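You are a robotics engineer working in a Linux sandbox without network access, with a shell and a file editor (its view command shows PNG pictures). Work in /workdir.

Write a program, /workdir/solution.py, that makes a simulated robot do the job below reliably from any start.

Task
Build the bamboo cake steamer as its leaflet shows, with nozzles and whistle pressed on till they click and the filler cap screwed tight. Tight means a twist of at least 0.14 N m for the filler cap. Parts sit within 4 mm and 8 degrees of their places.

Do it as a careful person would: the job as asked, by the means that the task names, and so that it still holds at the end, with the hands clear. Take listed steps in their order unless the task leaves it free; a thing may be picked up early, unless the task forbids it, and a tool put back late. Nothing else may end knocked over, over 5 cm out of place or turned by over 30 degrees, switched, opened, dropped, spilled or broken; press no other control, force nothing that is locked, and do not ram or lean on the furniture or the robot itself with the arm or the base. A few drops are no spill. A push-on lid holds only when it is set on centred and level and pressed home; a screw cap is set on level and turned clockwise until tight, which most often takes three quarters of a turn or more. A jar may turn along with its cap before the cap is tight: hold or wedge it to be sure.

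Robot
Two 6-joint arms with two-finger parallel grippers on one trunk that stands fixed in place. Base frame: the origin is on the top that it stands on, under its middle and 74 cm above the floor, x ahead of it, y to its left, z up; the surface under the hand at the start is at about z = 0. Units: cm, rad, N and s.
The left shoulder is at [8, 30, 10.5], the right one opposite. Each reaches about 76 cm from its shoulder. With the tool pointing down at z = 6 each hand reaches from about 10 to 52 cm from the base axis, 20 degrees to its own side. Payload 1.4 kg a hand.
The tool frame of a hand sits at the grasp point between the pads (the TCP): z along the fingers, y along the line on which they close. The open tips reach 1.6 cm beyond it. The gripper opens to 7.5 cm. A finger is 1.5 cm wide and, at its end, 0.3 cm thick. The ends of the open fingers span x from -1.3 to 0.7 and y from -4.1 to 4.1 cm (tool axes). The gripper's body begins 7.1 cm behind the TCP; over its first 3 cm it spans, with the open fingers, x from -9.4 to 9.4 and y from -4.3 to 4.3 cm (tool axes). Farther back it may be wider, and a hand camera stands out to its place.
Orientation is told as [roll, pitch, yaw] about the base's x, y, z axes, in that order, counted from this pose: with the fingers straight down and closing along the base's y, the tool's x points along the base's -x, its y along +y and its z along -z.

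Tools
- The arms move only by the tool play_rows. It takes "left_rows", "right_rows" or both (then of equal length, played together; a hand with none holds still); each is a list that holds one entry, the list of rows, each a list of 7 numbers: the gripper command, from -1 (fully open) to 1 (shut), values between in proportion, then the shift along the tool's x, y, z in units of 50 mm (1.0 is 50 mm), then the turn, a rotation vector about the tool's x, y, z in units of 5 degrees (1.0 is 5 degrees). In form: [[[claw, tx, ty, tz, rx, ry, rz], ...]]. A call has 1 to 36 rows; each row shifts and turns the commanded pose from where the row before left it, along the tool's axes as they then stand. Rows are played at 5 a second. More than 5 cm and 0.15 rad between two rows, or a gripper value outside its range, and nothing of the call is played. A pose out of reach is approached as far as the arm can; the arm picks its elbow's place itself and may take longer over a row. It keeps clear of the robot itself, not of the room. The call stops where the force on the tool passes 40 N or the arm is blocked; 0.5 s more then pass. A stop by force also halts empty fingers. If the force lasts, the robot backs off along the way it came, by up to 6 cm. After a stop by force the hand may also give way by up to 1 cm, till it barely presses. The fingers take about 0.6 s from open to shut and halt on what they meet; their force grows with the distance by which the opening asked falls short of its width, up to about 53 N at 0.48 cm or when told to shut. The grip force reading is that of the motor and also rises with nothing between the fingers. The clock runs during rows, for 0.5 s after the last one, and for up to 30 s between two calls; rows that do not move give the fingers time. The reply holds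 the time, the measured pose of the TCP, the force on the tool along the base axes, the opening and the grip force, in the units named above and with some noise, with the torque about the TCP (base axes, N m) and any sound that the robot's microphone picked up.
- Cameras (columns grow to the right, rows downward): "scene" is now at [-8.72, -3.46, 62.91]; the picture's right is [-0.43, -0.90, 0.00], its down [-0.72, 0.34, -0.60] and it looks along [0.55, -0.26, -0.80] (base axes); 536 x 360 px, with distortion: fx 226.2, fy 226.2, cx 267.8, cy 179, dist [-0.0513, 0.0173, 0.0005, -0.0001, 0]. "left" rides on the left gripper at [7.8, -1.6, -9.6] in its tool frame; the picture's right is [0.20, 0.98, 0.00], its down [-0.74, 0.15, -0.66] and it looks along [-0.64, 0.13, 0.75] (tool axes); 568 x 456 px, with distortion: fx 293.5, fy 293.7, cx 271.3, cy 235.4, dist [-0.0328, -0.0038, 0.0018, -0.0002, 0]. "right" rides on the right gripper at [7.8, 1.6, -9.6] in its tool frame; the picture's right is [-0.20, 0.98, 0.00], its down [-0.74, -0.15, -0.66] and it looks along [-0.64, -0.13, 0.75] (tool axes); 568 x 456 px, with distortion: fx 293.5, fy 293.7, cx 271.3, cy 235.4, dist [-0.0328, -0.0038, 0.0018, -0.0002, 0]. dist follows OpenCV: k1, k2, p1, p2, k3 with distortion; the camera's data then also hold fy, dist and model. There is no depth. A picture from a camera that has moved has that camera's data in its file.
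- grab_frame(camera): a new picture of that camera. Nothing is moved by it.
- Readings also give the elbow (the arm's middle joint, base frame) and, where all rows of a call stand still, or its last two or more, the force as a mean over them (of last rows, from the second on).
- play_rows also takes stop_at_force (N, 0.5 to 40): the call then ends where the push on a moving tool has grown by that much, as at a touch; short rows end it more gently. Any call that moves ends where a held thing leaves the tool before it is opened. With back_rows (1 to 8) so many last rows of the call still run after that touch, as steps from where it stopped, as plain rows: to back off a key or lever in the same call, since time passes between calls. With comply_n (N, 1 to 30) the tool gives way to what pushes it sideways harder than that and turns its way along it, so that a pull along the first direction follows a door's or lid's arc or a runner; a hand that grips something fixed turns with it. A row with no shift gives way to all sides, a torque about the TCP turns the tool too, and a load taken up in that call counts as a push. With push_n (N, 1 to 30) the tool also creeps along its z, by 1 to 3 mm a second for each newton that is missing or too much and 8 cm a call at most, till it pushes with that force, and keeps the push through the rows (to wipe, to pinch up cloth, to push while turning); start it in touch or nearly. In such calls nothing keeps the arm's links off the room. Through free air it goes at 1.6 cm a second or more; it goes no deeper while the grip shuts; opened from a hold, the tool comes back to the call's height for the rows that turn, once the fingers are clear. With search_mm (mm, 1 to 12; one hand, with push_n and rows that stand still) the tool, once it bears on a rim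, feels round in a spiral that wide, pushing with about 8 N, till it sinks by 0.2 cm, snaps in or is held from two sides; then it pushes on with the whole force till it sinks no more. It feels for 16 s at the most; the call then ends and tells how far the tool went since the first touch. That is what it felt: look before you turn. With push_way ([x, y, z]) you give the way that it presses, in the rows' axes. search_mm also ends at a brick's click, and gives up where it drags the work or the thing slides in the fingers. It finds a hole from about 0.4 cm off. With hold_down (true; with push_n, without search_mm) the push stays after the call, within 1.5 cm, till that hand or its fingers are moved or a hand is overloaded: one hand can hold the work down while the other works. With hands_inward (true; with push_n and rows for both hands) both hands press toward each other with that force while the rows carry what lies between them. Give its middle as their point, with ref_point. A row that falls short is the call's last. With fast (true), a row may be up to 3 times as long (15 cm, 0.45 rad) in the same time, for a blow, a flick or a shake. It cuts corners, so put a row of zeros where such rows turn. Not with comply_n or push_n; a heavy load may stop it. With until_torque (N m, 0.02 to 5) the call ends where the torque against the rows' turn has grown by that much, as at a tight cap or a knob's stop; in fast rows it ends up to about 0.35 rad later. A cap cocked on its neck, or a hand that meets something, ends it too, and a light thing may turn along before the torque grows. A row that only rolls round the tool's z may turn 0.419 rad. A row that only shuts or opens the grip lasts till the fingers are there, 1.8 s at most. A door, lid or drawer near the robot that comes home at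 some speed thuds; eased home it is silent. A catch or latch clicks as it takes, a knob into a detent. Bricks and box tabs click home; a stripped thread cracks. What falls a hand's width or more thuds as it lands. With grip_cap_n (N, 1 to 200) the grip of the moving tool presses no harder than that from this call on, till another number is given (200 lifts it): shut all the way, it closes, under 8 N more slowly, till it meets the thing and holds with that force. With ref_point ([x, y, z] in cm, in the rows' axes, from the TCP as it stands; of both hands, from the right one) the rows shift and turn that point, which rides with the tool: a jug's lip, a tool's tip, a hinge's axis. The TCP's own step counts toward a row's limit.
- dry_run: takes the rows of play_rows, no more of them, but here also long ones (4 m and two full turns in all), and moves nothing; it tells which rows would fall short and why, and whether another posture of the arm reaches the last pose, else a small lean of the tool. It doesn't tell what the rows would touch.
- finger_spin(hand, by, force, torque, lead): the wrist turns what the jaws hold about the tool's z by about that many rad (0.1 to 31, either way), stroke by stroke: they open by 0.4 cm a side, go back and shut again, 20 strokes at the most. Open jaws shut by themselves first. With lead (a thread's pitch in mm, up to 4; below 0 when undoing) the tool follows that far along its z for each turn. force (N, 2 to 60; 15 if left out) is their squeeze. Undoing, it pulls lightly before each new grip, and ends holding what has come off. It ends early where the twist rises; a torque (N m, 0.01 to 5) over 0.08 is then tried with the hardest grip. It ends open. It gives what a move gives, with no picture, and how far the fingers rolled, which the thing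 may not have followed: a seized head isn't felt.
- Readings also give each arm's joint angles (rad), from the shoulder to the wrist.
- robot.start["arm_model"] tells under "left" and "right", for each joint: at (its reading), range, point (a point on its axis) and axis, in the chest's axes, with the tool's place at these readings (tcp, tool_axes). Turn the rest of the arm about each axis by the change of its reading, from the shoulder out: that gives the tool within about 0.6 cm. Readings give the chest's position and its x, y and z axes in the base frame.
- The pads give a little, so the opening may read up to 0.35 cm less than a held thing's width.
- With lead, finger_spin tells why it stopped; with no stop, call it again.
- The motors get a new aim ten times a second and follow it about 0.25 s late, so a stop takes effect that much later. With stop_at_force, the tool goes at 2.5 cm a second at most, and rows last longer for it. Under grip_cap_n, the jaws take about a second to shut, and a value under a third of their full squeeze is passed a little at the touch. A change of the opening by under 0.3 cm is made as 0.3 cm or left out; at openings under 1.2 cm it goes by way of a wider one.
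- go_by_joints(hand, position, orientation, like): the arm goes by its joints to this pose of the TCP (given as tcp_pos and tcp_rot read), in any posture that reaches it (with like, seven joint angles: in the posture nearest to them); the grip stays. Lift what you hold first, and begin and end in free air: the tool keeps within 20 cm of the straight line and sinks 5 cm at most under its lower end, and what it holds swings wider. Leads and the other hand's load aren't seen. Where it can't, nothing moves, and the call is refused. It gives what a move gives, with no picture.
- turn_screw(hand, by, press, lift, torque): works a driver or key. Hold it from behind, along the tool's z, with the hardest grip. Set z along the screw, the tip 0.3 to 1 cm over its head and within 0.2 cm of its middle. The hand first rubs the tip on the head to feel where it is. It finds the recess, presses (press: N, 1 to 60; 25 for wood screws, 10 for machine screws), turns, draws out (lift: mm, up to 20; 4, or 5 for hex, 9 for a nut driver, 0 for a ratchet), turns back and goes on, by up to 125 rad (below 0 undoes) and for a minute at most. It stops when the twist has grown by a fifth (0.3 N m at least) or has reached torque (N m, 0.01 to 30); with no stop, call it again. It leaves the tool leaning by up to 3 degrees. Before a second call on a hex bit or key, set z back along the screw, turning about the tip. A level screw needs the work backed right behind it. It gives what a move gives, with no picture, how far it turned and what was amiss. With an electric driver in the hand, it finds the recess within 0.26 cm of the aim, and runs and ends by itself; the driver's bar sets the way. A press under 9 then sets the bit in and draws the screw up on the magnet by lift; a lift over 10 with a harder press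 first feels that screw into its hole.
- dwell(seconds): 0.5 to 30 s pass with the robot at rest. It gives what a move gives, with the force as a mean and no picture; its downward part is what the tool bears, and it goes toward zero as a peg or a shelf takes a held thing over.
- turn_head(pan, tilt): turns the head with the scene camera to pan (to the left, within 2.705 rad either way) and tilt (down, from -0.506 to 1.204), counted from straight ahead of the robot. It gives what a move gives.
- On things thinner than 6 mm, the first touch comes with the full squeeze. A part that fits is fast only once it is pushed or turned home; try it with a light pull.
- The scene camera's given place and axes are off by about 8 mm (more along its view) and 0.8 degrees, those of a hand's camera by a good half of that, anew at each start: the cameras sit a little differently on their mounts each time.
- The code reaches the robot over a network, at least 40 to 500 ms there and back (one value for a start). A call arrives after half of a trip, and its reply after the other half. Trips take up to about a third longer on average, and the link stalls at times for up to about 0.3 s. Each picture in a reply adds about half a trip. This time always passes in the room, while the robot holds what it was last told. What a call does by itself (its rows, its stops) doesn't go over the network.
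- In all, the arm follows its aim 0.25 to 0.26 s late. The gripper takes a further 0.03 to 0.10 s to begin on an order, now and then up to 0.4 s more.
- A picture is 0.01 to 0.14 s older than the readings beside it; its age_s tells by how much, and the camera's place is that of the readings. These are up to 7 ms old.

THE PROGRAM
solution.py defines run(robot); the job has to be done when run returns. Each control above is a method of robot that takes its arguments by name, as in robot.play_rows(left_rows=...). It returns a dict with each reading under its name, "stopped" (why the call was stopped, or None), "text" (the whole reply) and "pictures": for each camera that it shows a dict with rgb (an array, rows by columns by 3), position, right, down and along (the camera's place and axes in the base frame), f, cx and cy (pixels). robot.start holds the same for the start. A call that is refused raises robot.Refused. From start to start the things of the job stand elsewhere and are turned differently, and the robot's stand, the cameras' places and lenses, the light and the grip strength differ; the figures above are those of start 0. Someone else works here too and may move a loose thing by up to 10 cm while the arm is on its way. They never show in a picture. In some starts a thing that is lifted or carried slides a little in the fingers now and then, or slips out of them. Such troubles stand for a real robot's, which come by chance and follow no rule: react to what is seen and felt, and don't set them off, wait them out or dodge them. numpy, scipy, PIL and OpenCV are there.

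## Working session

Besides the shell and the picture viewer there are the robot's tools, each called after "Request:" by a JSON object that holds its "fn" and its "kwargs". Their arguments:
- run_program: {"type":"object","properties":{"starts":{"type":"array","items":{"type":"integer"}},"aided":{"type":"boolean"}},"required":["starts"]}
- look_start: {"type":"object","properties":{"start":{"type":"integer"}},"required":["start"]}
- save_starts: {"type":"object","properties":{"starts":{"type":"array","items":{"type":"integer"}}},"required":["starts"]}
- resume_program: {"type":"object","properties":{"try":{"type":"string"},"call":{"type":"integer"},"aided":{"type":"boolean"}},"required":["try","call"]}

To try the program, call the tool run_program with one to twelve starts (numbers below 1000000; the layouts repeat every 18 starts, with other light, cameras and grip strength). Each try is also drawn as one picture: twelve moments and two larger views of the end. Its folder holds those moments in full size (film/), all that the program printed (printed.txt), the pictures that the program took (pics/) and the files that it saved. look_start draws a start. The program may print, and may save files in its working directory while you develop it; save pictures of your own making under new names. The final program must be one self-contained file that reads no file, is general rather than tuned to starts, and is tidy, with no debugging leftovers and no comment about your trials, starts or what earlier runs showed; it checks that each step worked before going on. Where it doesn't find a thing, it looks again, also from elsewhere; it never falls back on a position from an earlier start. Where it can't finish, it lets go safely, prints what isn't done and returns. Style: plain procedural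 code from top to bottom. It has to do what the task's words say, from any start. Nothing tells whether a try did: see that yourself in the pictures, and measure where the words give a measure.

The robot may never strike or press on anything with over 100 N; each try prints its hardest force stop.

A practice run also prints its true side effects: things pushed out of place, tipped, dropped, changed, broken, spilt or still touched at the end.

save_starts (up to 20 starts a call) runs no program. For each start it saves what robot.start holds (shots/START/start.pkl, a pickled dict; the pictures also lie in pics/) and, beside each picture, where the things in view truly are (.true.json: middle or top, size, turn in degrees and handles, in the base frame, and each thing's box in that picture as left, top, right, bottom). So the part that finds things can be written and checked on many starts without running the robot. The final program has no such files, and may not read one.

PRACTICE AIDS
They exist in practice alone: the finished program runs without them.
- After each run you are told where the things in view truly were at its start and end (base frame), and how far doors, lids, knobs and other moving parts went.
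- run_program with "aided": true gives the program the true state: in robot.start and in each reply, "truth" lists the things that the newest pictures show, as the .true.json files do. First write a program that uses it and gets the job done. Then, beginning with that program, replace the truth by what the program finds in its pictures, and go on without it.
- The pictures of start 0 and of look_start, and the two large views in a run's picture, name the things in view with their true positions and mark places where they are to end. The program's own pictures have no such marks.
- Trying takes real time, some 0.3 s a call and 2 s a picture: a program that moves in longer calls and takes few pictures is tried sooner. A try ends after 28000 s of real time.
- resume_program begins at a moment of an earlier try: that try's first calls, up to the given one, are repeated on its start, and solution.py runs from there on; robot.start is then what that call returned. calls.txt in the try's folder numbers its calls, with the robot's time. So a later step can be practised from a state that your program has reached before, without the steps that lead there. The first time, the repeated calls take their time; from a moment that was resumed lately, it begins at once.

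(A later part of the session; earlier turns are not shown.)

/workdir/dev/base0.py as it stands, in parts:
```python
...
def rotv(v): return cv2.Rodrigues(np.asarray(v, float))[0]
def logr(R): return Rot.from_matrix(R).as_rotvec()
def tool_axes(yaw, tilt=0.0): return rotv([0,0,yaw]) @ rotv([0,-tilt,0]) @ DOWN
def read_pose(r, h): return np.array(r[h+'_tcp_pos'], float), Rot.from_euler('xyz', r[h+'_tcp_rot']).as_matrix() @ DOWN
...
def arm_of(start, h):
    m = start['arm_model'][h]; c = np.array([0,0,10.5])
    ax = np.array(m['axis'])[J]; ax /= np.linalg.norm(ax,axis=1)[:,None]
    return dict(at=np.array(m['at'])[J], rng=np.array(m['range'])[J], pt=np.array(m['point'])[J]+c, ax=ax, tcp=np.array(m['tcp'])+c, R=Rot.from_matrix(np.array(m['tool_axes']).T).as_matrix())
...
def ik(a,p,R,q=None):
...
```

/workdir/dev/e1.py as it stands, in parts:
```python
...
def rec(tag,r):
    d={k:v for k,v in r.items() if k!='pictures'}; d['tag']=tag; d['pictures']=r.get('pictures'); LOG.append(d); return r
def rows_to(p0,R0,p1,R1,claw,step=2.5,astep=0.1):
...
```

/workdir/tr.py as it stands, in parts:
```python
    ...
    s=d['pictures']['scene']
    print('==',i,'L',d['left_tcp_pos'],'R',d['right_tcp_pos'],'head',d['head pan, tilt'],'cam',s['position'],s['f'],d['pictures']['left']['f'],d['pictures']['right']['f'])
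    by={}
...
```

View /workdir/v/a.png

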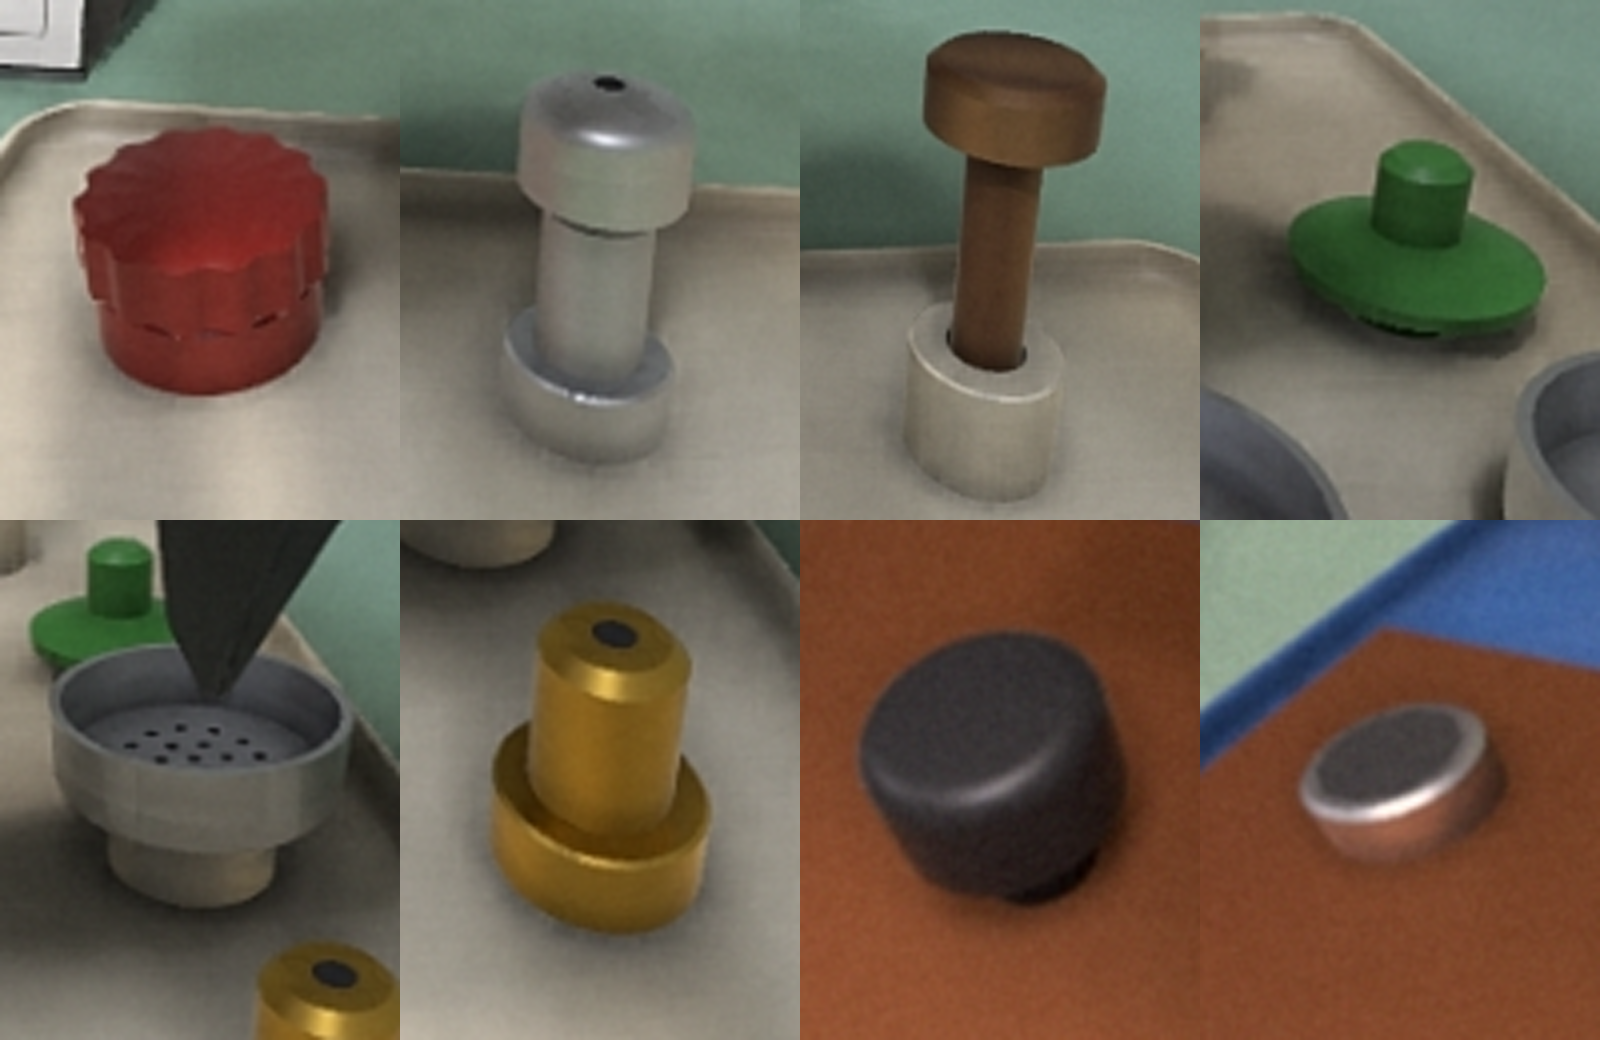

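```bash
cd /workdir; cat > dev/e2.py <<'E'
LOG=[]
def rec(tag,r):
    d=dict(r); d['tag']=tag; LOG.append(d); return r
def run(robot):
    r=rec('start',robot.start); S={'r':r}
    arms={h:arm_of(r,h) for h in('left','right')}
    cmd={h:read_pose(r,h) for h in arms}
    def pol(h,p,R):
        b=arms[h]['pt'][0]; return np.array([math.atan2(p[1]-b[1],p[0]-b[0]),math.hypot(p[1]-b[1],p[0]-b[0]),p[2],math.atan2(-R[0,1],R[1,1]),math.atan2(-R[2,0],-R[2,2])])
    def car(h,c):
        b=arms[h]['pt'][0]; return np.array([b[0]+c[1]*math.cos(c[0]),b[1]+c[1]*math.sin(c[0]),c[2]]),tool_axes(c[3],c[4])
    def go(h,p,yaw,tilt,claw=-1):
        p0,R0=cmd[h]; R1=tool_axes(np.radians(yaw),np.radians(tilt)); p=np.array(p,float)
        if ik(arms[h],p,R1)[1]<0.03: return False
        n=int(max(2,np.linalg.norm(p-p0)/2.5,np.linalg.norm(logr(R0.T@R1))/0.1))+1
        a,b=pol(h,p0,R0),pol(h,p,R1); rows=[]
        for i in range(1,n+1):
            p1,R1=car(h,a+(b-a)*i/n); rows.append([float(x) for x in[claw,*(R0.T@(p1-p0)/5),*(np.degrees(logr(R0.T@R1))/5)]]); p0,R0=p1,R1
        rows+=[[claw,0,0,0,0,0,0]]*2
        r=rec('go',robot.play_rows(**{h+'_rows':[rows]})); S['r']=r; cmd[h]=(p0,R0)
        p2,R2=read_pose(r,h); print(h,p,round(yaw),round(tilt),'err',p2-p,np.degrees(logr(R2@R1.T)),r[h+'_force'],r['stopped'],[k for k in r if 'reach' in k])
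        if np.linalg.norm(p2-p)>1: cmd[h]=(p2,R2)
        return True
    def shot(h): return rec('shot',robot.grab_frame(camera=h))
    T=r['truth']; g=np.random.default_rng(1)
    def at(n): return np.mean([t['centre'] for t in T if t['name']==n],0)
    for h in arms:
        for c in (-0.5,0,0.5,1,-1):
            r=rec('go',robot.play_rows(**{h+'_rows':[[[c,0,0,0,0,0,0]]*3]})); shot(h)
    for h,targets in (('left',[('steam deck',22),('steamer boiler',6)]),('right',[('tube stopper',16),('steamer boiler',6),('steam deck',10)])):
        b=arms[h]['pt'][0]
        for name,cnt in targets:
            c=at(name); k=0
            for tr in range(300):
                az=math.atan2(c[1]-b[1],c[0]-b[0]); yaw=az+g.uniform(-1.2,1.2); tilt=g.uniform(-0.3,0.5)
                R=tool_axes(yaw,tilt); cam=R@[7.8,0,-9.6]; d=R@np.array([-0.42,0,0.9]); z=g.uniform(12,20)
                p=c-d*((z+cam[2]-c[2])/-d[2])-cam
                if math.hypot(*(p-b)[:2])<25 or p[0]>46 or abs(p[1])>68: continue
                if go(h,p,np.degrees(yaw),np.degrees(tilt),-1 if k%2 else 1): shot(h); k+=1
                if k>=cnt: break
        if h=='left': go(h,[20,55,15],60,10)
    for yaw,tilt in ((90,60),(40,60),(0,30),(100,20)):
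        go('right',[16,0,36 if tilt>40 else 22],yaw,tilt); shot('scene')
    pickle.dump(LOG,open('log.pkl','wb'))
E
cat dev/base0.py dev/e2.py > solution.py
```

```text
(no output)
```

Request:
{"fn": "run_program", "kwargs": {"starts": [7,3,1], "aided": true}}

```text
start 7: the program ran to its end; ended at 228 s after 148 calls; force stops 0; side effects: none; picture: runs/004_start7/film.png
truly, at the start (base frame, cm): steamer boiler middle [29.8, -24.2, 4.0], turned -9.0 degrees; steam deck middle [26.7, 5.2, 2.6], turned -83.0 degrees; sieve cup middle [28.4, -46.9, 2.0], turned 95.0 degrees; bamboo tube middle [40.2, 17.8, 3.5], turned -83.0 degrees; tube stopper middle [40.3, -49.2, 2.0], turned -90.0 degrees; sieve cup middle [9.1, -47.7, 1.6], turned -161.0 degrees; bamboo tube middle [41.1, 10.6, 3.5], turned -83.0 degrees; tube stopper middle [40.3, -56.4, 2.0], turned -90.0 degrees; sieve cup middle [16.8, -68.7, 1.6], turned -169.0 degrees; bamboo tube middle [42.0, 3.5, 3.5], turned -83.0 degrees; tube stopper middle [40.3, -63.6, 2.0], turned -90.0 degrees; sieve cup middle [32.3, -70.8, 2.0], turned -90.0 degrees; bamboo tube middle [39.5, -4.1, 3.5], turned 123.0 degrees; tube stopper middle [40.3, -70.8, 2.0], turned -90.0 degrees; push rod middle [48.1, -68.0, 4.5], turned -90.0 degrees; steam nozzle middle [21.8, -50.4, 2.0], turned -30.0 degrees
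truly, at the end (base frame, cm): steamer boiler middle [29.8, -24.2, 4.0], turned -9.0 degrees; steam deck middle [26.7, 5.2, 2.6], turned -83.0 degrees; sieve cup middle [28.4, -46.9, 2.0], turned 95.0 degrees; bamboo tube middle [40.2, 17.8, 3.5], turned -83.0 degrees; tube stopper middle [40.3, -49.2, 2.0], turned -90.0 degrees; sieve cup middle [9.1, -47.7, 1.6], turned -161.0 degrees; bamboo tube middle [41.1, 10.6, 3.5], turned -83.0 degrees; tube stopper middle [40.3, -56.4, 2.0], turned -90.0 degrees; sieve cup middle [16.8, -68.7, 1.6], turned -169.0 degrees; bamboo tube middle [42.0, 3.5, 3.5], turned -83.0 degrees; tube stopper middle [40.3, -63.6, 2.0], turned -90.0 degrees; sieve cup middle [32.3, -70.8, 2.0], turned -90.0 degrees; bamboo tube middle [39.5, -4.1, 3.5], turned 123.0 degrees; tube stopper middle [40.3, -70.8, 2.0], turned -90.0 degrees; push rod middle [48.1, -68.0, 4.5], turned -90.0 degrees; steam nozzle middle [27.4, -59.3, 2.0], turned 115.0 degrees
54.064  12.57 ] -48 25 err [-0.049  0.124 -0.07 ] [0.146 0.132 0.292] [-0.3, -0.1, -0.8] None []
right [ 39.825 -42.451  19.306] -88 27 err [-0.015  0.101  0.094] [0.356 0.112 0.219] [-0.7, -0.6, -0.3] None []
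right [ 40.25  -49.166  14.124] -90 27 err [0.04  0.066 0.266] [-0.186  0.202 -0.098] [0.0, -0.7, -0.4] None []
right [ 33.245 -61.596  12.19 ] 13 24 err [0.065 0.046 0.1  ] [-0.354 -0.091 -0.132] [-1.2, 1.6, -1.0] None []
right [ 30.867 -24.58   12.271] -20 -12 err [ 0.073  0.21  -0.161] [-0.371  0.129 -0.01 ] [0.3, -0.1, 0.3] None []
right [ 30.169 -23.497  12.825] 62 -10 err [-0.059  0.017 -0.045] [-0.205  0.236 -0.332] [-0.1, 0.1, 0.1] None []
right [ 30.542 -24.137  12.296] 5 -9 err [-0.072 -0.003  0.014] [-0.328  0.515  0.158] [-1.0, 0.3, 0.8] None []
right [ 30.808 -24.719  13.104] -27 -13 err [ 0.072 -0.031 -0.044] [-0.084  0.082  0.444] [-1.4, -0.1, -0.2] None []
right [ 30.34  -23.995  12.728] 21 -9 err [ 0.01   0.045 -0.018] [ 0.056  0.172 -0.036] [1.1, 0.1, 0.8] None []
right [ 30.26  -23.869  13.271] 36 -10 err [ 0.     0.149 -0.091] [ 0.029  0.25  -0.13 ] [0.4, 0.3, 0.5] None []
right [32.517 -7.06  17.762] 115 25 err [ 0.023 -0.04  -0.072] [-0.13   0.168 -0.293] [-0.9, -0.3, -0.5] None []
right [20.4    2.303 16.5  ] 25 13 err [ 0.15   0.027 -0.   ] [0.032 0.331 0.205] [-0.8, -1.9, -1.0] None []
right [24.594 -1.741 18.596] 73 9 err [0.136 0.101 0.014] [-0.173 -0.125 -0.037] [-0.1, 0.1, 0.3] None []
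right [27.017 -2.268 13.982] 92 21 err [ 0.113 -0.032 -0.102] [-0.072 -0.003 -0.071] [0.5, 1.2, 0.7] None []
right [22.109 -2.033 13.152] 58 27 err [ 0.051 -0.047 -0.082] [-0.082  0.355  0.232] [1.2, 0.0, 0.3] None []
right [23.542 -1.983 17.76 ] 66 13 err [ 0.058  0.113 -0.13 ] [-0.061  0.027  0.14 ] [-1.0, -0.7, -0.3] None []
right [21.18   5.198 15.604] 0 10 err [0.13  0.022 0.026] [0.225 0.026 0.083] [0.2, -0.5, 0.2] None []
right [20.076  0.124 12.848] 37 27 err [ 0.184  0.066 -0.088] [-0.119  0.156 -0.275] [0.6, 1.4, 0.5] None []
right [25.29   2.799 13.988] 60 4 err [ 0.06   0.051 -0.038] [ 0.104 -0.194 -0.119] [-1.3, -0.5, -0.5] None []
right [23.905 -0.578 12.577] 64 22 err [-0.005  0.008 -0.117] [-0.328  0.041 -0.059] [-0.2, 0.5, -0.2] None []
right [16.  0. 36.] 90 60 err [ 0.1  -0.01 -0.01] [-0.011 -0.086 -0.309] [-0.2, 0.0, 0.4] None []
right [16.  0. 36.] 40 60 err [0.11 0.03 0.  ] [0.103 0.101 0.126] [-0.1, 0.3, -1.3] None []
right [16.  0. 22.] 100 20 err [ 0.2  -0.02 -0.04] [ 0.091  0.125 -0.323] [-0.1, -0.8, -0.4] None []

start 3: the program ran to its end; ended at 107 s after 84 calls; force stops 0; side effects: none; picture: runs/004_start3/film.png
truly, at the start (base frame, cm): steamer boiler middle [31.7, 12.3, 4.0], turned 92.0 degrees; steam deck middle [24.5, 44.4, 2.6], turned -94.0 degrees; sieve cup middle [32.3, -9.2, 2.0], turned -90.0 degrees; bamboo tube middle [40.3, 54.1, 3.5], turned -94.0 degrees; tube stopper middle [40.3, -9.2, 2.0], turned -90.0 degrees; sieve cup middle [32.3, -16.4, 2.0], turned -90.0 degrees; bamboo tube middle [39.7, 46.9, 3.5], turned -94.0 degrees; tube stopper middle [40.3, -16.4, 2.0], turned -90.0 degrees; sieve cup middle [32.3, -23.6, 2.0], turned -90.0 degrees; bamboo tube middle [39.2, 39.7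, 3.5], turned -94.0 degrees; tube stopper middle [40.3, -23.6, 2.0], turned -90.0 degrees; sieve cup middle [32.3, -30.8, 2.0], turned -90.0 degrees; bamboo tube middle [45.1, 10.2, 3.1], turned -165.0 degrees; tube stopper middle [40.3, -30.8, 2.0], turned -90.0 degrees; push rod middle [48.1, -28.0, 4.5], turned -90.0 degrees; steam nozzle middle [18.9, -6.1, 1.6], turned 72.0 degrees
truly, at the end (base frame, cm): steamer boiler middle [31.7, 12.3, 4.0], turned 92.0 degrees; steam deck middle [24.5, 44.4, 2.6], turned -94.0 degrees; sieve cup middle [32.3, -9.2, 2.0], turned -90.0 degrees; bamboo tube middle [40.3, 54.1, 3.5], turned -94.0 degrees; tube stopper middle [40.3, -9.2, 2.0], turned -90.0 degrees; sieve cup middle [32.3, -16.4, 2.0], turned -90.0 degrees; bamboo tube middle [39.7, 46.9, 3.5], turned -94.0 degrees; tube stopper middle [40.3, -16.4, 2.0], turned -90.0 degrees; sieve cup middle [32.3, -23.6, 2.0], turned -90.0 degrees; bamboo tube middle [39.2, 39.7, 3.5], turned -94.0 degrees; tube stopper middle [40.3, -23.6, 2.0], turned -90.0 degrees; sieve cup middle [32.3, -30.8, 2.0], turned -90.0 degrees; bamboo tube middle [45.1, 10.2, 3.1], turned -165.0 degrees; tube stopper middle [40.3, -30.8, 2.0], turned -90.0 degrees; steam nozzle middle [18.9, -6.1, 1.6], turned 72.0 degrees; steam nozzle middle [7.8, -7.0, 1.6], turned 70.0 degrees
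 err [ 0.111 -0.061 -0.007] [-0.156 -0.089 -0.153] [0.0, 0.0, 0.1] None []
right [ 33.731 -17.644  16.218] -20 12 err [ 0.009  0.124 -0.138] [-0.042 -0.118  0.308] [0.6, -0.5, -0.6] None []
right [ 33.507 -12.944  13.665] -46 26 err [-0.077 -0.086 -0.005] [-0.013 -0.012  0.079] [-1.7, -0.8, -1.6] None []
right [ 30.888 -22.217  14.028] 13 25 err [0.002 0.037 0.012] [-0.158 -0.231  0.053] [0.8, 0.8, -0.5] None []
right [ 38.437 -21.195  12.501] 33 3 err [-0.037 -0.015  0.009] [ 0.179 -0.278  0.04 ] [-0.3, -1.0, 0.0] None []
right [ 31.227 -19.778  14.421] -1 22 err [-0.087 -0.022  0.019] [ 0.103 -0.106  0.126] [0.2, 0.9, 0.0] None []
right [ 35.434 -19.306  14.017] -8 11 err [-0.014 -0.114 -0.007] [-0.036 -0.256  0.035] [0.0, -0.8, -0.8] None []
right [ 33.571 -23.008  14.293] 24 18 err [ 0.039 -0.092 -0.023] [-0.177 -0.271 -0.051] [0.1, 0.5, -0.1] None []
right [ 35.276 -21.114  14.907] 13 9 err [ 0.054 -0.166 -0.097] [ 0.203 -0.13   0.126] [-0.1, -0.1, -0.9] None []
right [ 36.541 -23.682  15.709] 44 8 err [-0.001 -0.048  0.031] [-0.291 -0.271  0.108] [0.7, 0.1, 0.9] None []
right [ 34.647 -21.164  13.876] 12 14 err [-0.067 -0.006 -0.056] [-0.019  0.09   0.399] [0.3, 0.1, -0.3] None []
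right [ 36.454 -23.965  17.397] 46 5 err [-0.034 -0.015 -0.057] [ 0.056 -0.452 -0.236] [0.5, -0.4, -0.6] None []
right [ 33.202 -20.244  12.123] 2 24 err [-0.012  0.074  0.067] [ 0.105 -0.001  0.085] [0.3, 0.1, 0.1] None []
right [ 34.206 -18.829  13.292] -11 17 err [-0.066 -0.081  0.078] [ 0.156 -0.348  0.058] [-0.1, -0.3, -0.1] None []
right [26.276  7.807 14.757] 40 22 err [ 0.034 -0.047 -0.117] [ 0.027 -0.033  0.069] [-0.2, -1.6, -1.0] None []
right [26.89  10.221 12.619] 23 24 err [0.04  0.049 0.001] [0.227 0.003 0.096] [0.3, 0.2, 0.2] None []
right [23.666  6.933 15.088] 34 28 err [ 0.144 -0.113 -0.188] [-0.248 -0.085 -0.072] [1.0, 1.0, 0.9] None []
right [34.901 -0.842 18.597] 104 26 err [-0.021 -0.038  0.023] [-0.022 -0.27   0.117] [-0.7, 0.6, -0.1] None []
right [25.591  4.47  17.841] 52 21 err [-0.021 -0.03   0.079] [ 0.148 -0.251  0.117] [-0.8, -0.6, 0.2] None []
right [26.464  5.252 17.247] 53 19 err [-0.084 -0.042  0.023] [ 0.158 -0.253 -0.258] [0.3, -0.6, -0.7] None []
right [16.  0. 36.] 90 60 err [ 0.05 -0.1  -0.1 ] [-0.183 -0.144  0.05 ] [0.8, -0.4, -0.1] None []
right [16.  0. 36.] 40 60 err [-0.01 -0.02  0.  ] [ 0.381 -0.189  0.176] [0.1, 0.1, -0.4] None []
right [16.  0. 22.] 100 20 err [ 0.09 -0.11 -0.12] [ 0.155 -0.246 -0.289] [0.2, -0.2, 0.1] None []

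start 1: the program ran to its end; ended at 211 s after 128 calls; force stops 0; side effects: none; picture: runs/004_start1/film.png
truly, at the start (base frame, cm): steamer boiler middle [35.5, 18.1, 4.0], turned -89.0 degrees; steam deck middle [26.0, 49.0, 2.6], turned -88.0 degrees; sieve cup middle [32.3, -4.2, 2.0], turned -90.0 degrees; bamboo tube middle [40.7, 60.2, 3.5], turned -88.0 degrees; tube stopper middle [40.3, -4.2, 2.0], turned -90.0 degrees; sieve cup middle [16.4, -0.4, 1.6], turned -56.0 degrees; bamboo tube middle [40.9, 53.0, 3.5], turned -88.0 degrees; tube stopper middle [40.3, -11.4, 2.0], turned -90.0 degrees; sieve cup middle [25.2, -13.5, 2.0], turned 1.0 degrees; bamboo tube middle [41.1, 45.8, 3.5], turned -88.0 degrees; tube stopper middle [40.3, -18.6, 2.0], turned -90.0 degrees; sieve cup middle [32.3, -25.8, 2.0], turned -90.0 degrees; bamboo tube middle [47.7, 18.4, 3.1], turned 177.0 degrees; tube stopper middle [40.3, -25.8, 2.0], turned -90.0 degrees; push rod middle [48.1, -23.0, 4.5], turned -90.0 degrees; steam nozzle middle [31.8, -14.5, 2.0], turned 20.0 degrees
truly, at the end (base frame, cm): steamer boiler middle [35.5, 18.1, 4.0], turned -89.0 degrees; steam deck middle [26.0, 49.0, 2.6], turned -88.0 degrees; sieve cup middle [32.3, -4.2, 2.0], turned -90.0 degrees; bamboo tube middle [40.7, 60.2, 3.5], turned -88.0 degrees; tube stopper middle [40.3, -4.2, 2.0], turned -90.0 degrees; sieve cup middle [16.4, -0.4, 1.6], turned -56.0 degrees; bamboo tube middle [40.9, 53.0, 3.5], turned -88.0 degrees; tube stopper middle [40.3, -11.4, 2.0], turned -90.0 degrees; sieve cup middle [25.2, -13.5, 2.0], turned 1.0 degrees; bamboo tube middle [41.1, 45.8, 3.5], turned -88.0 degrees; tube stopper middle [40.3, -18.6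, 2.0], turned -90.0 degrees; sieve cup middle [32.3, -25.8, 2.0], turned -90.0 degrees; bamboo tube middle [47.7, 18.4, 3.1], turned 177.0 degrees; tube stopper middle [40.3, -25.8, 2.0], turned -90.0 degrees; push rod middle [48.1, -23.0, 4.5], turned -90.0 degrees; steam nozzle middle [31.8, -14.5, 2.0], turned 20.0 degrees
t [ 38.081 -13.741  12.737] -30 4 err [ 0.119  0.051 -0.037] [ 0.121 -0.019  0.245] [-0.4, 0.1, 0.9] None []
right [ 37.501 -17.497  12.257] 42 11 err [-0.021 -0.083  0.033] [-0.469  0.358 -0.277] [0.8, -0.1, 0.3] None []
right [ 35.199 -26.401  19.322] 66 19 err [-0.029 -0.029 -0.262] [-0.031  0.133 -0.139] [-0.7, 0.0, 0.1] None []
right [ 36.587 -18.987  13.31 ] 47 15 err [0.223 0.137 0.05 ] [-0.046 -0.109  0.143] [0.2, -0.5, 0.2] None []
right [ 32.25  -22.682  14.795] 44 26 err [ 0.02  -0.008 -0.155] [-0.382  0.627 -0.154] [0.1, 0.1, 1.4] None []
right [ 34.524 -14.288  16.459] -7 8 err [0.006 0.018 0.121] [0.002 0.014 0.15 ] [0.0, -0.6, -1.1] None []
right [ 39.658 -22.469  16.68 ] 85 13 err [ 0.072 -0.121 -0.01 ] [-0.062  0.005 -0.061] [-0.7, 0.8, -0.8] None []
right [ 32.877 -11.351  12.022] -26 28 err [0.153 0.031 0.038] [0.01  0.25  0.231] [-0.1, -0.2, -0.4] None []
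right [ 32.814 -13.98   18.444] -8 9 err [ 0.156 -0.     0.016] [-0.007 -0.052 -0.432] [-0.7, -0.4, -0.2] None []
right [ 36.069 -17.126  16.329] 27 5 err [0.131 0.046 0.061] [-0.338 -0.218 -0.296] [-1.7, -0.3, 0.3] None []
right [ 33.126 -12.967  14.223] -16 18 err [ 0.014 -0.033  0.047] [-0.107  0.022  0.087] [0.5, 0.6, 0.5] None []
right [ 39.619 -19.016  14.429] 80 6 err [-0.019 -0.004  0.121] [ 0.124 -0.252 -0.123] [-1.4, 0.7, -0.1] None []
right [ 36.517 -13.536  15.01 ] -21 5 err [0.133 0.016 0.09 ] [0.331 0.067 0.209] [-0.5, 0.9, -0.3] None []
right [ 38.317 -16.696  12.296] 41 6 err [ 0.013 -0.014  0.064] [-0.58   0.241 -0.181] [1.0, -0.1, 0.0] None []
right [22.62  10.925 19.694] 29 26 err [0.15  0.045 0.106] [-0.194  0.136  0.051] [-0.1, 1.1, 1.3] None []
right [33.14  12.522 13.579] 67 23 err [0.24  0.158 0.171] [ 0.503 -0.443 -0.355] [-0.8, -1.5, -0.4] None []
right [33.481 13.593 12.016] 66 25 err [ 0.149 -0.163  0.044] [-0.397  0.063  0.204] [0.5, 0.8, -0.2] None []
right [28.485 14.164 14.112] 29 27 err [0.005 0.046 0.098] [ 0.08   0.066 -0.028] [-1.2, -2.5, 0.2] None []
right [35.024  4.932 18.102] 88 27 err [ 0.076  0.008 -0.022] [ 0.089 -0.105 -0.204] [0.9, 0.3, -0.5] None []
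right [23.386  9.739 19.728] 35 26 err [ 0.074  0.041 -0.008] [0.252 0.088 0.405] [0.4, -1.0, 0.5] None []
right [16.  0. 36.] 90 60 err [0.19 0.14 0.01] [-0.011  0.115 -0.191] [0.2, -0.5, 1.0] None []
right [16.  0. 36.] 40 60 err [-0.02  0.09  0.19] [ 0.032 -0.259  0.26 ] [0.0, -0.2, 0.4] None []
right [16.  0. 22.] 100 20 err [0.06 0.08 0.03] [ 0.091  0.125 -0.151] [-0.8, -0.4, -1.0] None []
```

```bash
cd /workdir; ls runs; df -h . | tail -1; du -sh runs/*
```

```text
002_start3
003_start3
004_start1
004_start3
004_start7
/dev/vda        252G  1.7G   80G   2% /
968K	runs/002_start3
27M	runs/003_start3
74M	runs/004_start1
53M	runs/004_start3
85M	runs/004_start7
```

```bash
cd /workdir; for d in runs/004*; do stat -c '%y %n' $d/log.pkl $d/pics/000_left.png $d/film.png; done; P=runs/004_start7/pics; ls $P/*scene.png; python3 - <<'E'
import cv2,glob,numpy as np
fs=sorted(glob.glob('/workdir/runs/004_start7/pics/*scene.png'))[1:]
ims=[cv2.resize(cv2.imread(f)[0:330,100:420],None,fx=1.7,fy=1.7,interpolation=cv2.INTER_CUBIC) for f in fs]
cv2.imwrite('/workdir/v/a.png',(255*(np.hstack(ims)/255.)**0.7).astype(np.uint8))
E
```

```text
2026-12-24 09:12:00.917976936 +0000 runs/004_start1/log.pkl
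1970-01-01 00:00:00.000000000 +0000 runs/004_start1/pics/000_left.png
1970-01-01 00:00:00.000000000 +0000 runs/004_start1/film.png
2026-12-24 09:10:10.621981889 +0000 runs/004_start3/log.pkl
1970-01-01 00:00:00.000000000 +0000 runs/004_start3/pics/000_left.png
1970-01-01 00:00:00.000000000 +0000 runs/004_start3/film.png
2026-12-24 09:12:21.845975996 +0000 runs/004_start7/log.pkl
1970-01-01 00:00:00.000000000 +0000 runs/004_start7/pics/000_left.png
1970-01-01 00:00:00.000000000 +0000 runs/004_start7/film.png
runs/004_start7/pics/000_scene.png
runs/004_start7/pics/169_scene.png
runs/004_start7/pics/171_scene.png
runs/004_start7/pics/172_scene.png
runs/004_start7/pics/174_scene.png
```

View /workdir/v/a.png

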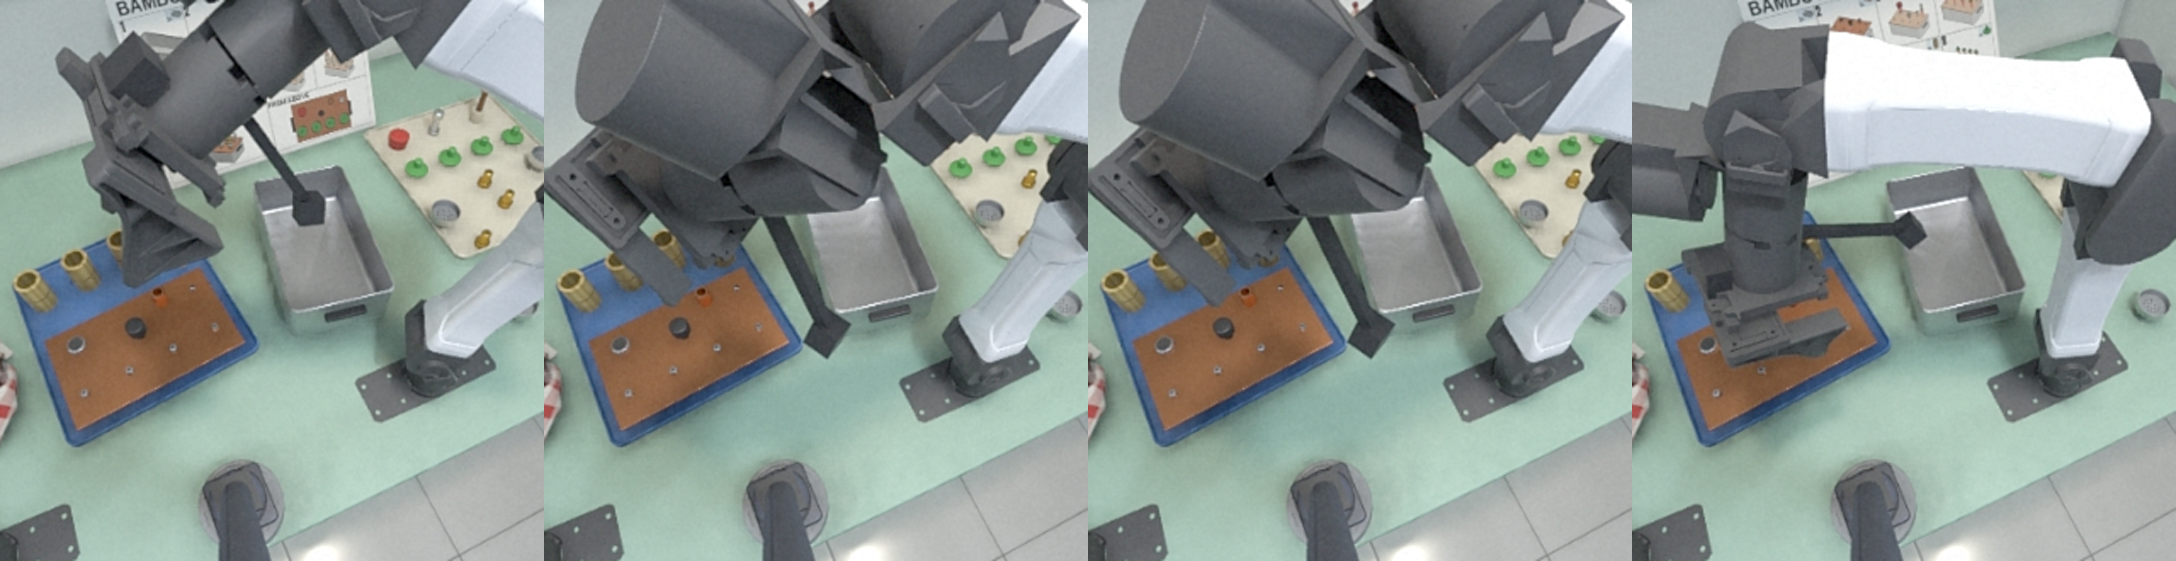

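```bash
cd /workdir/dev; cat > vis0.py <<'E'
from base0 import *
def make_view(pic):
    img=cv2.GaussianBlur(np.sqrt(pic['rgb'].astype(np.float32)+8)*20,(0,0),0.8)
    R=np.array([pic['right'],pic['down'],pic['along']],float).T
    v=dict(rgb=pic['rgb'],img=img,p=np.array(pic['position'],float),R=Rot.from_matrix(R).as_matrix(),f=np.array([pic['f'],pic.get('fy',pic['f'])]),c=np.array([pic['cx'],pic['cy']]),dist=np.array(pic['dist'],float))
    g=cv2.GaussianBlur(img,(0,0),1.0); gx=cv2.Sobel(g,-1,1,0)/8; gy=cv2.Sobel(g,-1,0,1)/8
    xx,yy,xy=(gx*gx).sum(2),(gy*gy).sum(2),(gx*gy).sum(2); d=xx+yy+3.0**2
    v['ori']=np.dstack([(xx-yy)/d,2*xy/d])
    return v
def project(v,P):
    X=(P-v['p'])@v['R']; x=X[...,:2]/np.maximum(X[...,2:],0.5); x=np.clip(x,-2,2)
    k1,k2,p1,p2,k3=v['dist']; r2=np.minimum((x*x).sum(-1),3); a,b=x[...,0],x[...,1]; s=1+r2*(k1+r2*(k2+r2*k3))
    return np.stack([a*s+2*p1*a*b+p2*(r2+2*a*a),b*s+p1*(r2+2*b*b)+2*p2*a*b],-1)*v['f']+v['c']
def rays(v,uv):
    K=np.array([[v['f'][0],0,v['c'][0]],[0,v['f'][1],v['c'][1]],[0,0,1]])
    x=cv2.undistortPoints(np.asarray(uv,float).reshape(-1,1,2),K,v['dist']).reshape(-1,2)
    return np.c_[x,np.ones(len(x))]@v['R'].T
def on_plane(v,uv,z):
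    d=rays(v,uv); return v['p']+d*((z-v['p'][2])/d[:,2:])
def sample(img,uv):
    uv=np.asarray(uv,np.float32); sh=uv.shape[:-1]; uv=uv.reshape(sh[0],-1,2)
    return cv2.remap(img,uv,None,cv2.INTER_LINEAR,borderMode=cv2.BORDER_REPLICATE).reshape(*sh,-1)
def lathe(profile,marks=()):
    pr=np.array(profile,float); grid=np.zeros((int(pr[:,1].max()*50)+6,int(pr[:,0].max()*50)+4),np.uint8)
    q=pr.copy(); q[q[:,0]==0,0]=-1
    cv2.fillPoly(grid,[np.round(q*50+[0,2]).astype(np.int32)],1)
    return dict(pr=pr,solid=cv2.erode(grid,np.ones((3,3),np.uint8),iterations=2)>0,rings=[tuple(x) for x in pr if x[0]>0]+list(marks),r=pr[:,0].max(),h=pr[:,1].max())
def inside(sh,Q):
    g=sh['solid']; i=np.clip((Q[...,2]*50+2.5).astype(int),0,g.shape[0]-1); j=np.minimum((np.hypot(Q[...,0],Q[...,1])*50+.5).astype(int),g.shape[1]-1)
    return g[i,j]
def hidden(sh,P,eye):
    d=eye-P; d/=np.linalg.norm(d,axis=1)[:,None]; c=np.array([0,0,sh['h']/2]); rad=math.hypot(sh['r'],sh['h']/2)
    t=((c-P)*d).sum(1); h2=rad**2-(((c-P)**2).sum(1)-t*t); k=h2>0; out=np.zeros(len(P),bool)
    h=np.sqrt(h2[k]); a=np.maximum(t[k]-h,0.03); b=np.maximum(t[k]+h,0.03)
    s=a[:,None]+(b-a)[:,None]*np.linspace(0,1,50)**1.5
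    out[k]=inside(sh,P[k,None]+d[k,None]*s[...,None]).any(1)
    return out
def outline(sh,eye,n=32):
    P=[];T=[]; a=(np.arange(n)+.5)*2*np.pi/n; C=np.c_[np.cos(a),np.sin(a),0*a]; D=np.c_[-np.sin(a),np.cos(a),0*a]
    for r,z in sh['rings']: P.append(C*r+[0,0,z]); T.append(D)
    rho=math.hypot(eye[0],eye[1])+1e-6; fe=math.atan2(eye[1],eye[0])
    for (r0,z0),(r1,z1) in zip(sh['pr'],sh['pr'][1:]):
        if z1-z0>0.4 and abs(r1-r0)<0.3 and r0>0:
            w=math.acos(min(1,r0/rho))
            for f in (fe-w,fe+w):
                A=np.array([r0*math.cos(f),r0*math.sin(f),z0]);B=np.array([r1*math.cos(f),r1*math.sin(f),z1]); s=np.linspace(.12,.88,6)[:,None]
                P.append(A+(B-A)*s); T.append(np.tile((B-A)/np.linalg.norm(B-A),(6,1)))
    return np.vstack(P),np.vstack(T)
def normals(v,P,T):
    u=project(v,P); t=project(v,P+0.02*T)-u; t/=np.linalg.norm(t,axis=1)[:,None]+1e-9
    return u,np.c_[-t[:,1],t[:,0]]
def edges(v,u,n,L):
    s=np.arange(-L-1,L+1.01,0.5); t=np.c_[n[:,1],-n[:,0]]
    pr=sum(sample(v['img'],u[:,None]+n[:,None]*s[:,None]+k*t[:,None]) for k in(-1,0,1))/3
    g=np.linalg.norm(pr[:,2:]-pr[:,:-2],axis=2); s=s[1:-1]
    pk=(g[:,1:-1]>=g[:,:-2])&(g[:,1:-1]>g[:,2:]); sc=np.where(pk,np.minimum(g[:,1:-1],12)*np.exp(-(s[1:-1]/L)**2),0)
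    k=sc.argmax(1)+1; i=np.arange(len(u)); a,b,c=g[i,k-1],g[i,k],g[i,k+1]
    d=s[k]+0.25*(a-c)/np.minimum(a-2*b+c,-1e-6)*(sc.max(1)>0)
    o=sample(v['ori'],(u+n*d[:,None])[:,None])[:,0]; w=o[:,0]*(n[:,0]**2-n[:,1]**2)+o[:,1]*2*n[:,0]*n[:,1]
    return d,np.clip(w,0,1)**2*(sc.max(1)>0)
def shift_search(v,u,n,L,step=1):
    s=np.arange(-L,L+1,step); S=np.stack(np.meshgrid(s,s),-1).reshape(-1,2)
    o=sample(v['ori'],u[None]+S[:,None]); sc=(o[...,0]*(n[:,0]**2-n[:,1]**2)+o[...,1]*2*n[:,0]*n[:,1]).mean(1)
    return S[sc.argmax()],sc.max()
def shots(run):
    L=pickle.load(open(f'/workdir/runs/{run}/log.pkl','rb')); out=[]
    for r in L:
        if r['tag']!='shot': last=r
        else:
            for h,p in r['pictures'].items(): out.append((h,p,last,r.get('truth')))
    return L[0],out
def draw(v,pts,sc=2):
    im=cv2.resize(v['rgb'][...,::-1],None,fx=sc,fy=sc,interpolation=cv2.INTER_CUBIC)
    for u,col in pts:
        for x in u: cv2.circle(im,tuple(np.round(((x+.5)*sc-.5)*8).astype(int).tolist()),8,col,-1,cv2.LINE_AA,3)
    return im
E
cat > t1.py <<'E'
from vis0 import *
SH={'sieve cup':lathe([(0,0),(1.3,0),(1.3,1.6),(2.3,1.6),(2.3,3.1),(2.1,3.1),(2.1,1.9),(0,1.9)]),
'bamboo tube':lathe([(1.45,0),(1.85,0),(1.85,6.2),(1.45,6.2)]),
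'tube stopper':lathe([(0,0),(1.2,0),(1.2,.9),(2.05,.9),(2.05,1.1),(.7,1.7),(.7,2.95),(0,3.1)]),
'push rod':lathe([(0,0),(.6,0),(.6,7),(1.3,7),(1.3,8),(0,8.2)]),
'steam nozzle':lathe([(0,0),(1.2,0),(1.2,1),(.8,1),(.8,3),(.6,3.2),(0,3.2)])}
ims=[]
for run,ks in (('004_start7',(12,20,40)),('004_start1',(14,22,44))):
  st,S=shots(run)
  for k in ks:
    h,p,r,T=S[k]; v=make_view(p); pts=[]
    for t in T:
        c=np.array([*t['centre'][:2],t['foot_top_z'][0]])
        if t['name'] in SH:
            sh=SH[t['name']]; P,_=outline(sh,v['p']-c); P=P[~hidden(sh,P,v['p']-c)]+c
        else:
            a,b=(12.7,7.7) if 'deck' in t['name'] else (12.5,7.5); s=np.linspace(-1,1,40); o=np.ones(40)
            P=np.c_[np.r_[s,s,o,-o]*a,np.r_[o,-o,s,s]*b,np.ones(160)*(1.2 if 'deck' in t['name'] else 8)]@rotv([0,0,np.radians(t['yaw'])]).T+c
        pts.append((project(v,P),(0,255,255)))
    ims.append(draw(v,pts,1)[::-1,::-1])
cv2.imwrite('../v/a.png',np.vstack([np.hstack(ims[:3]),np.hstack(ims[3:])]))
E
python3 t1.py
```

```text
(no output)
```

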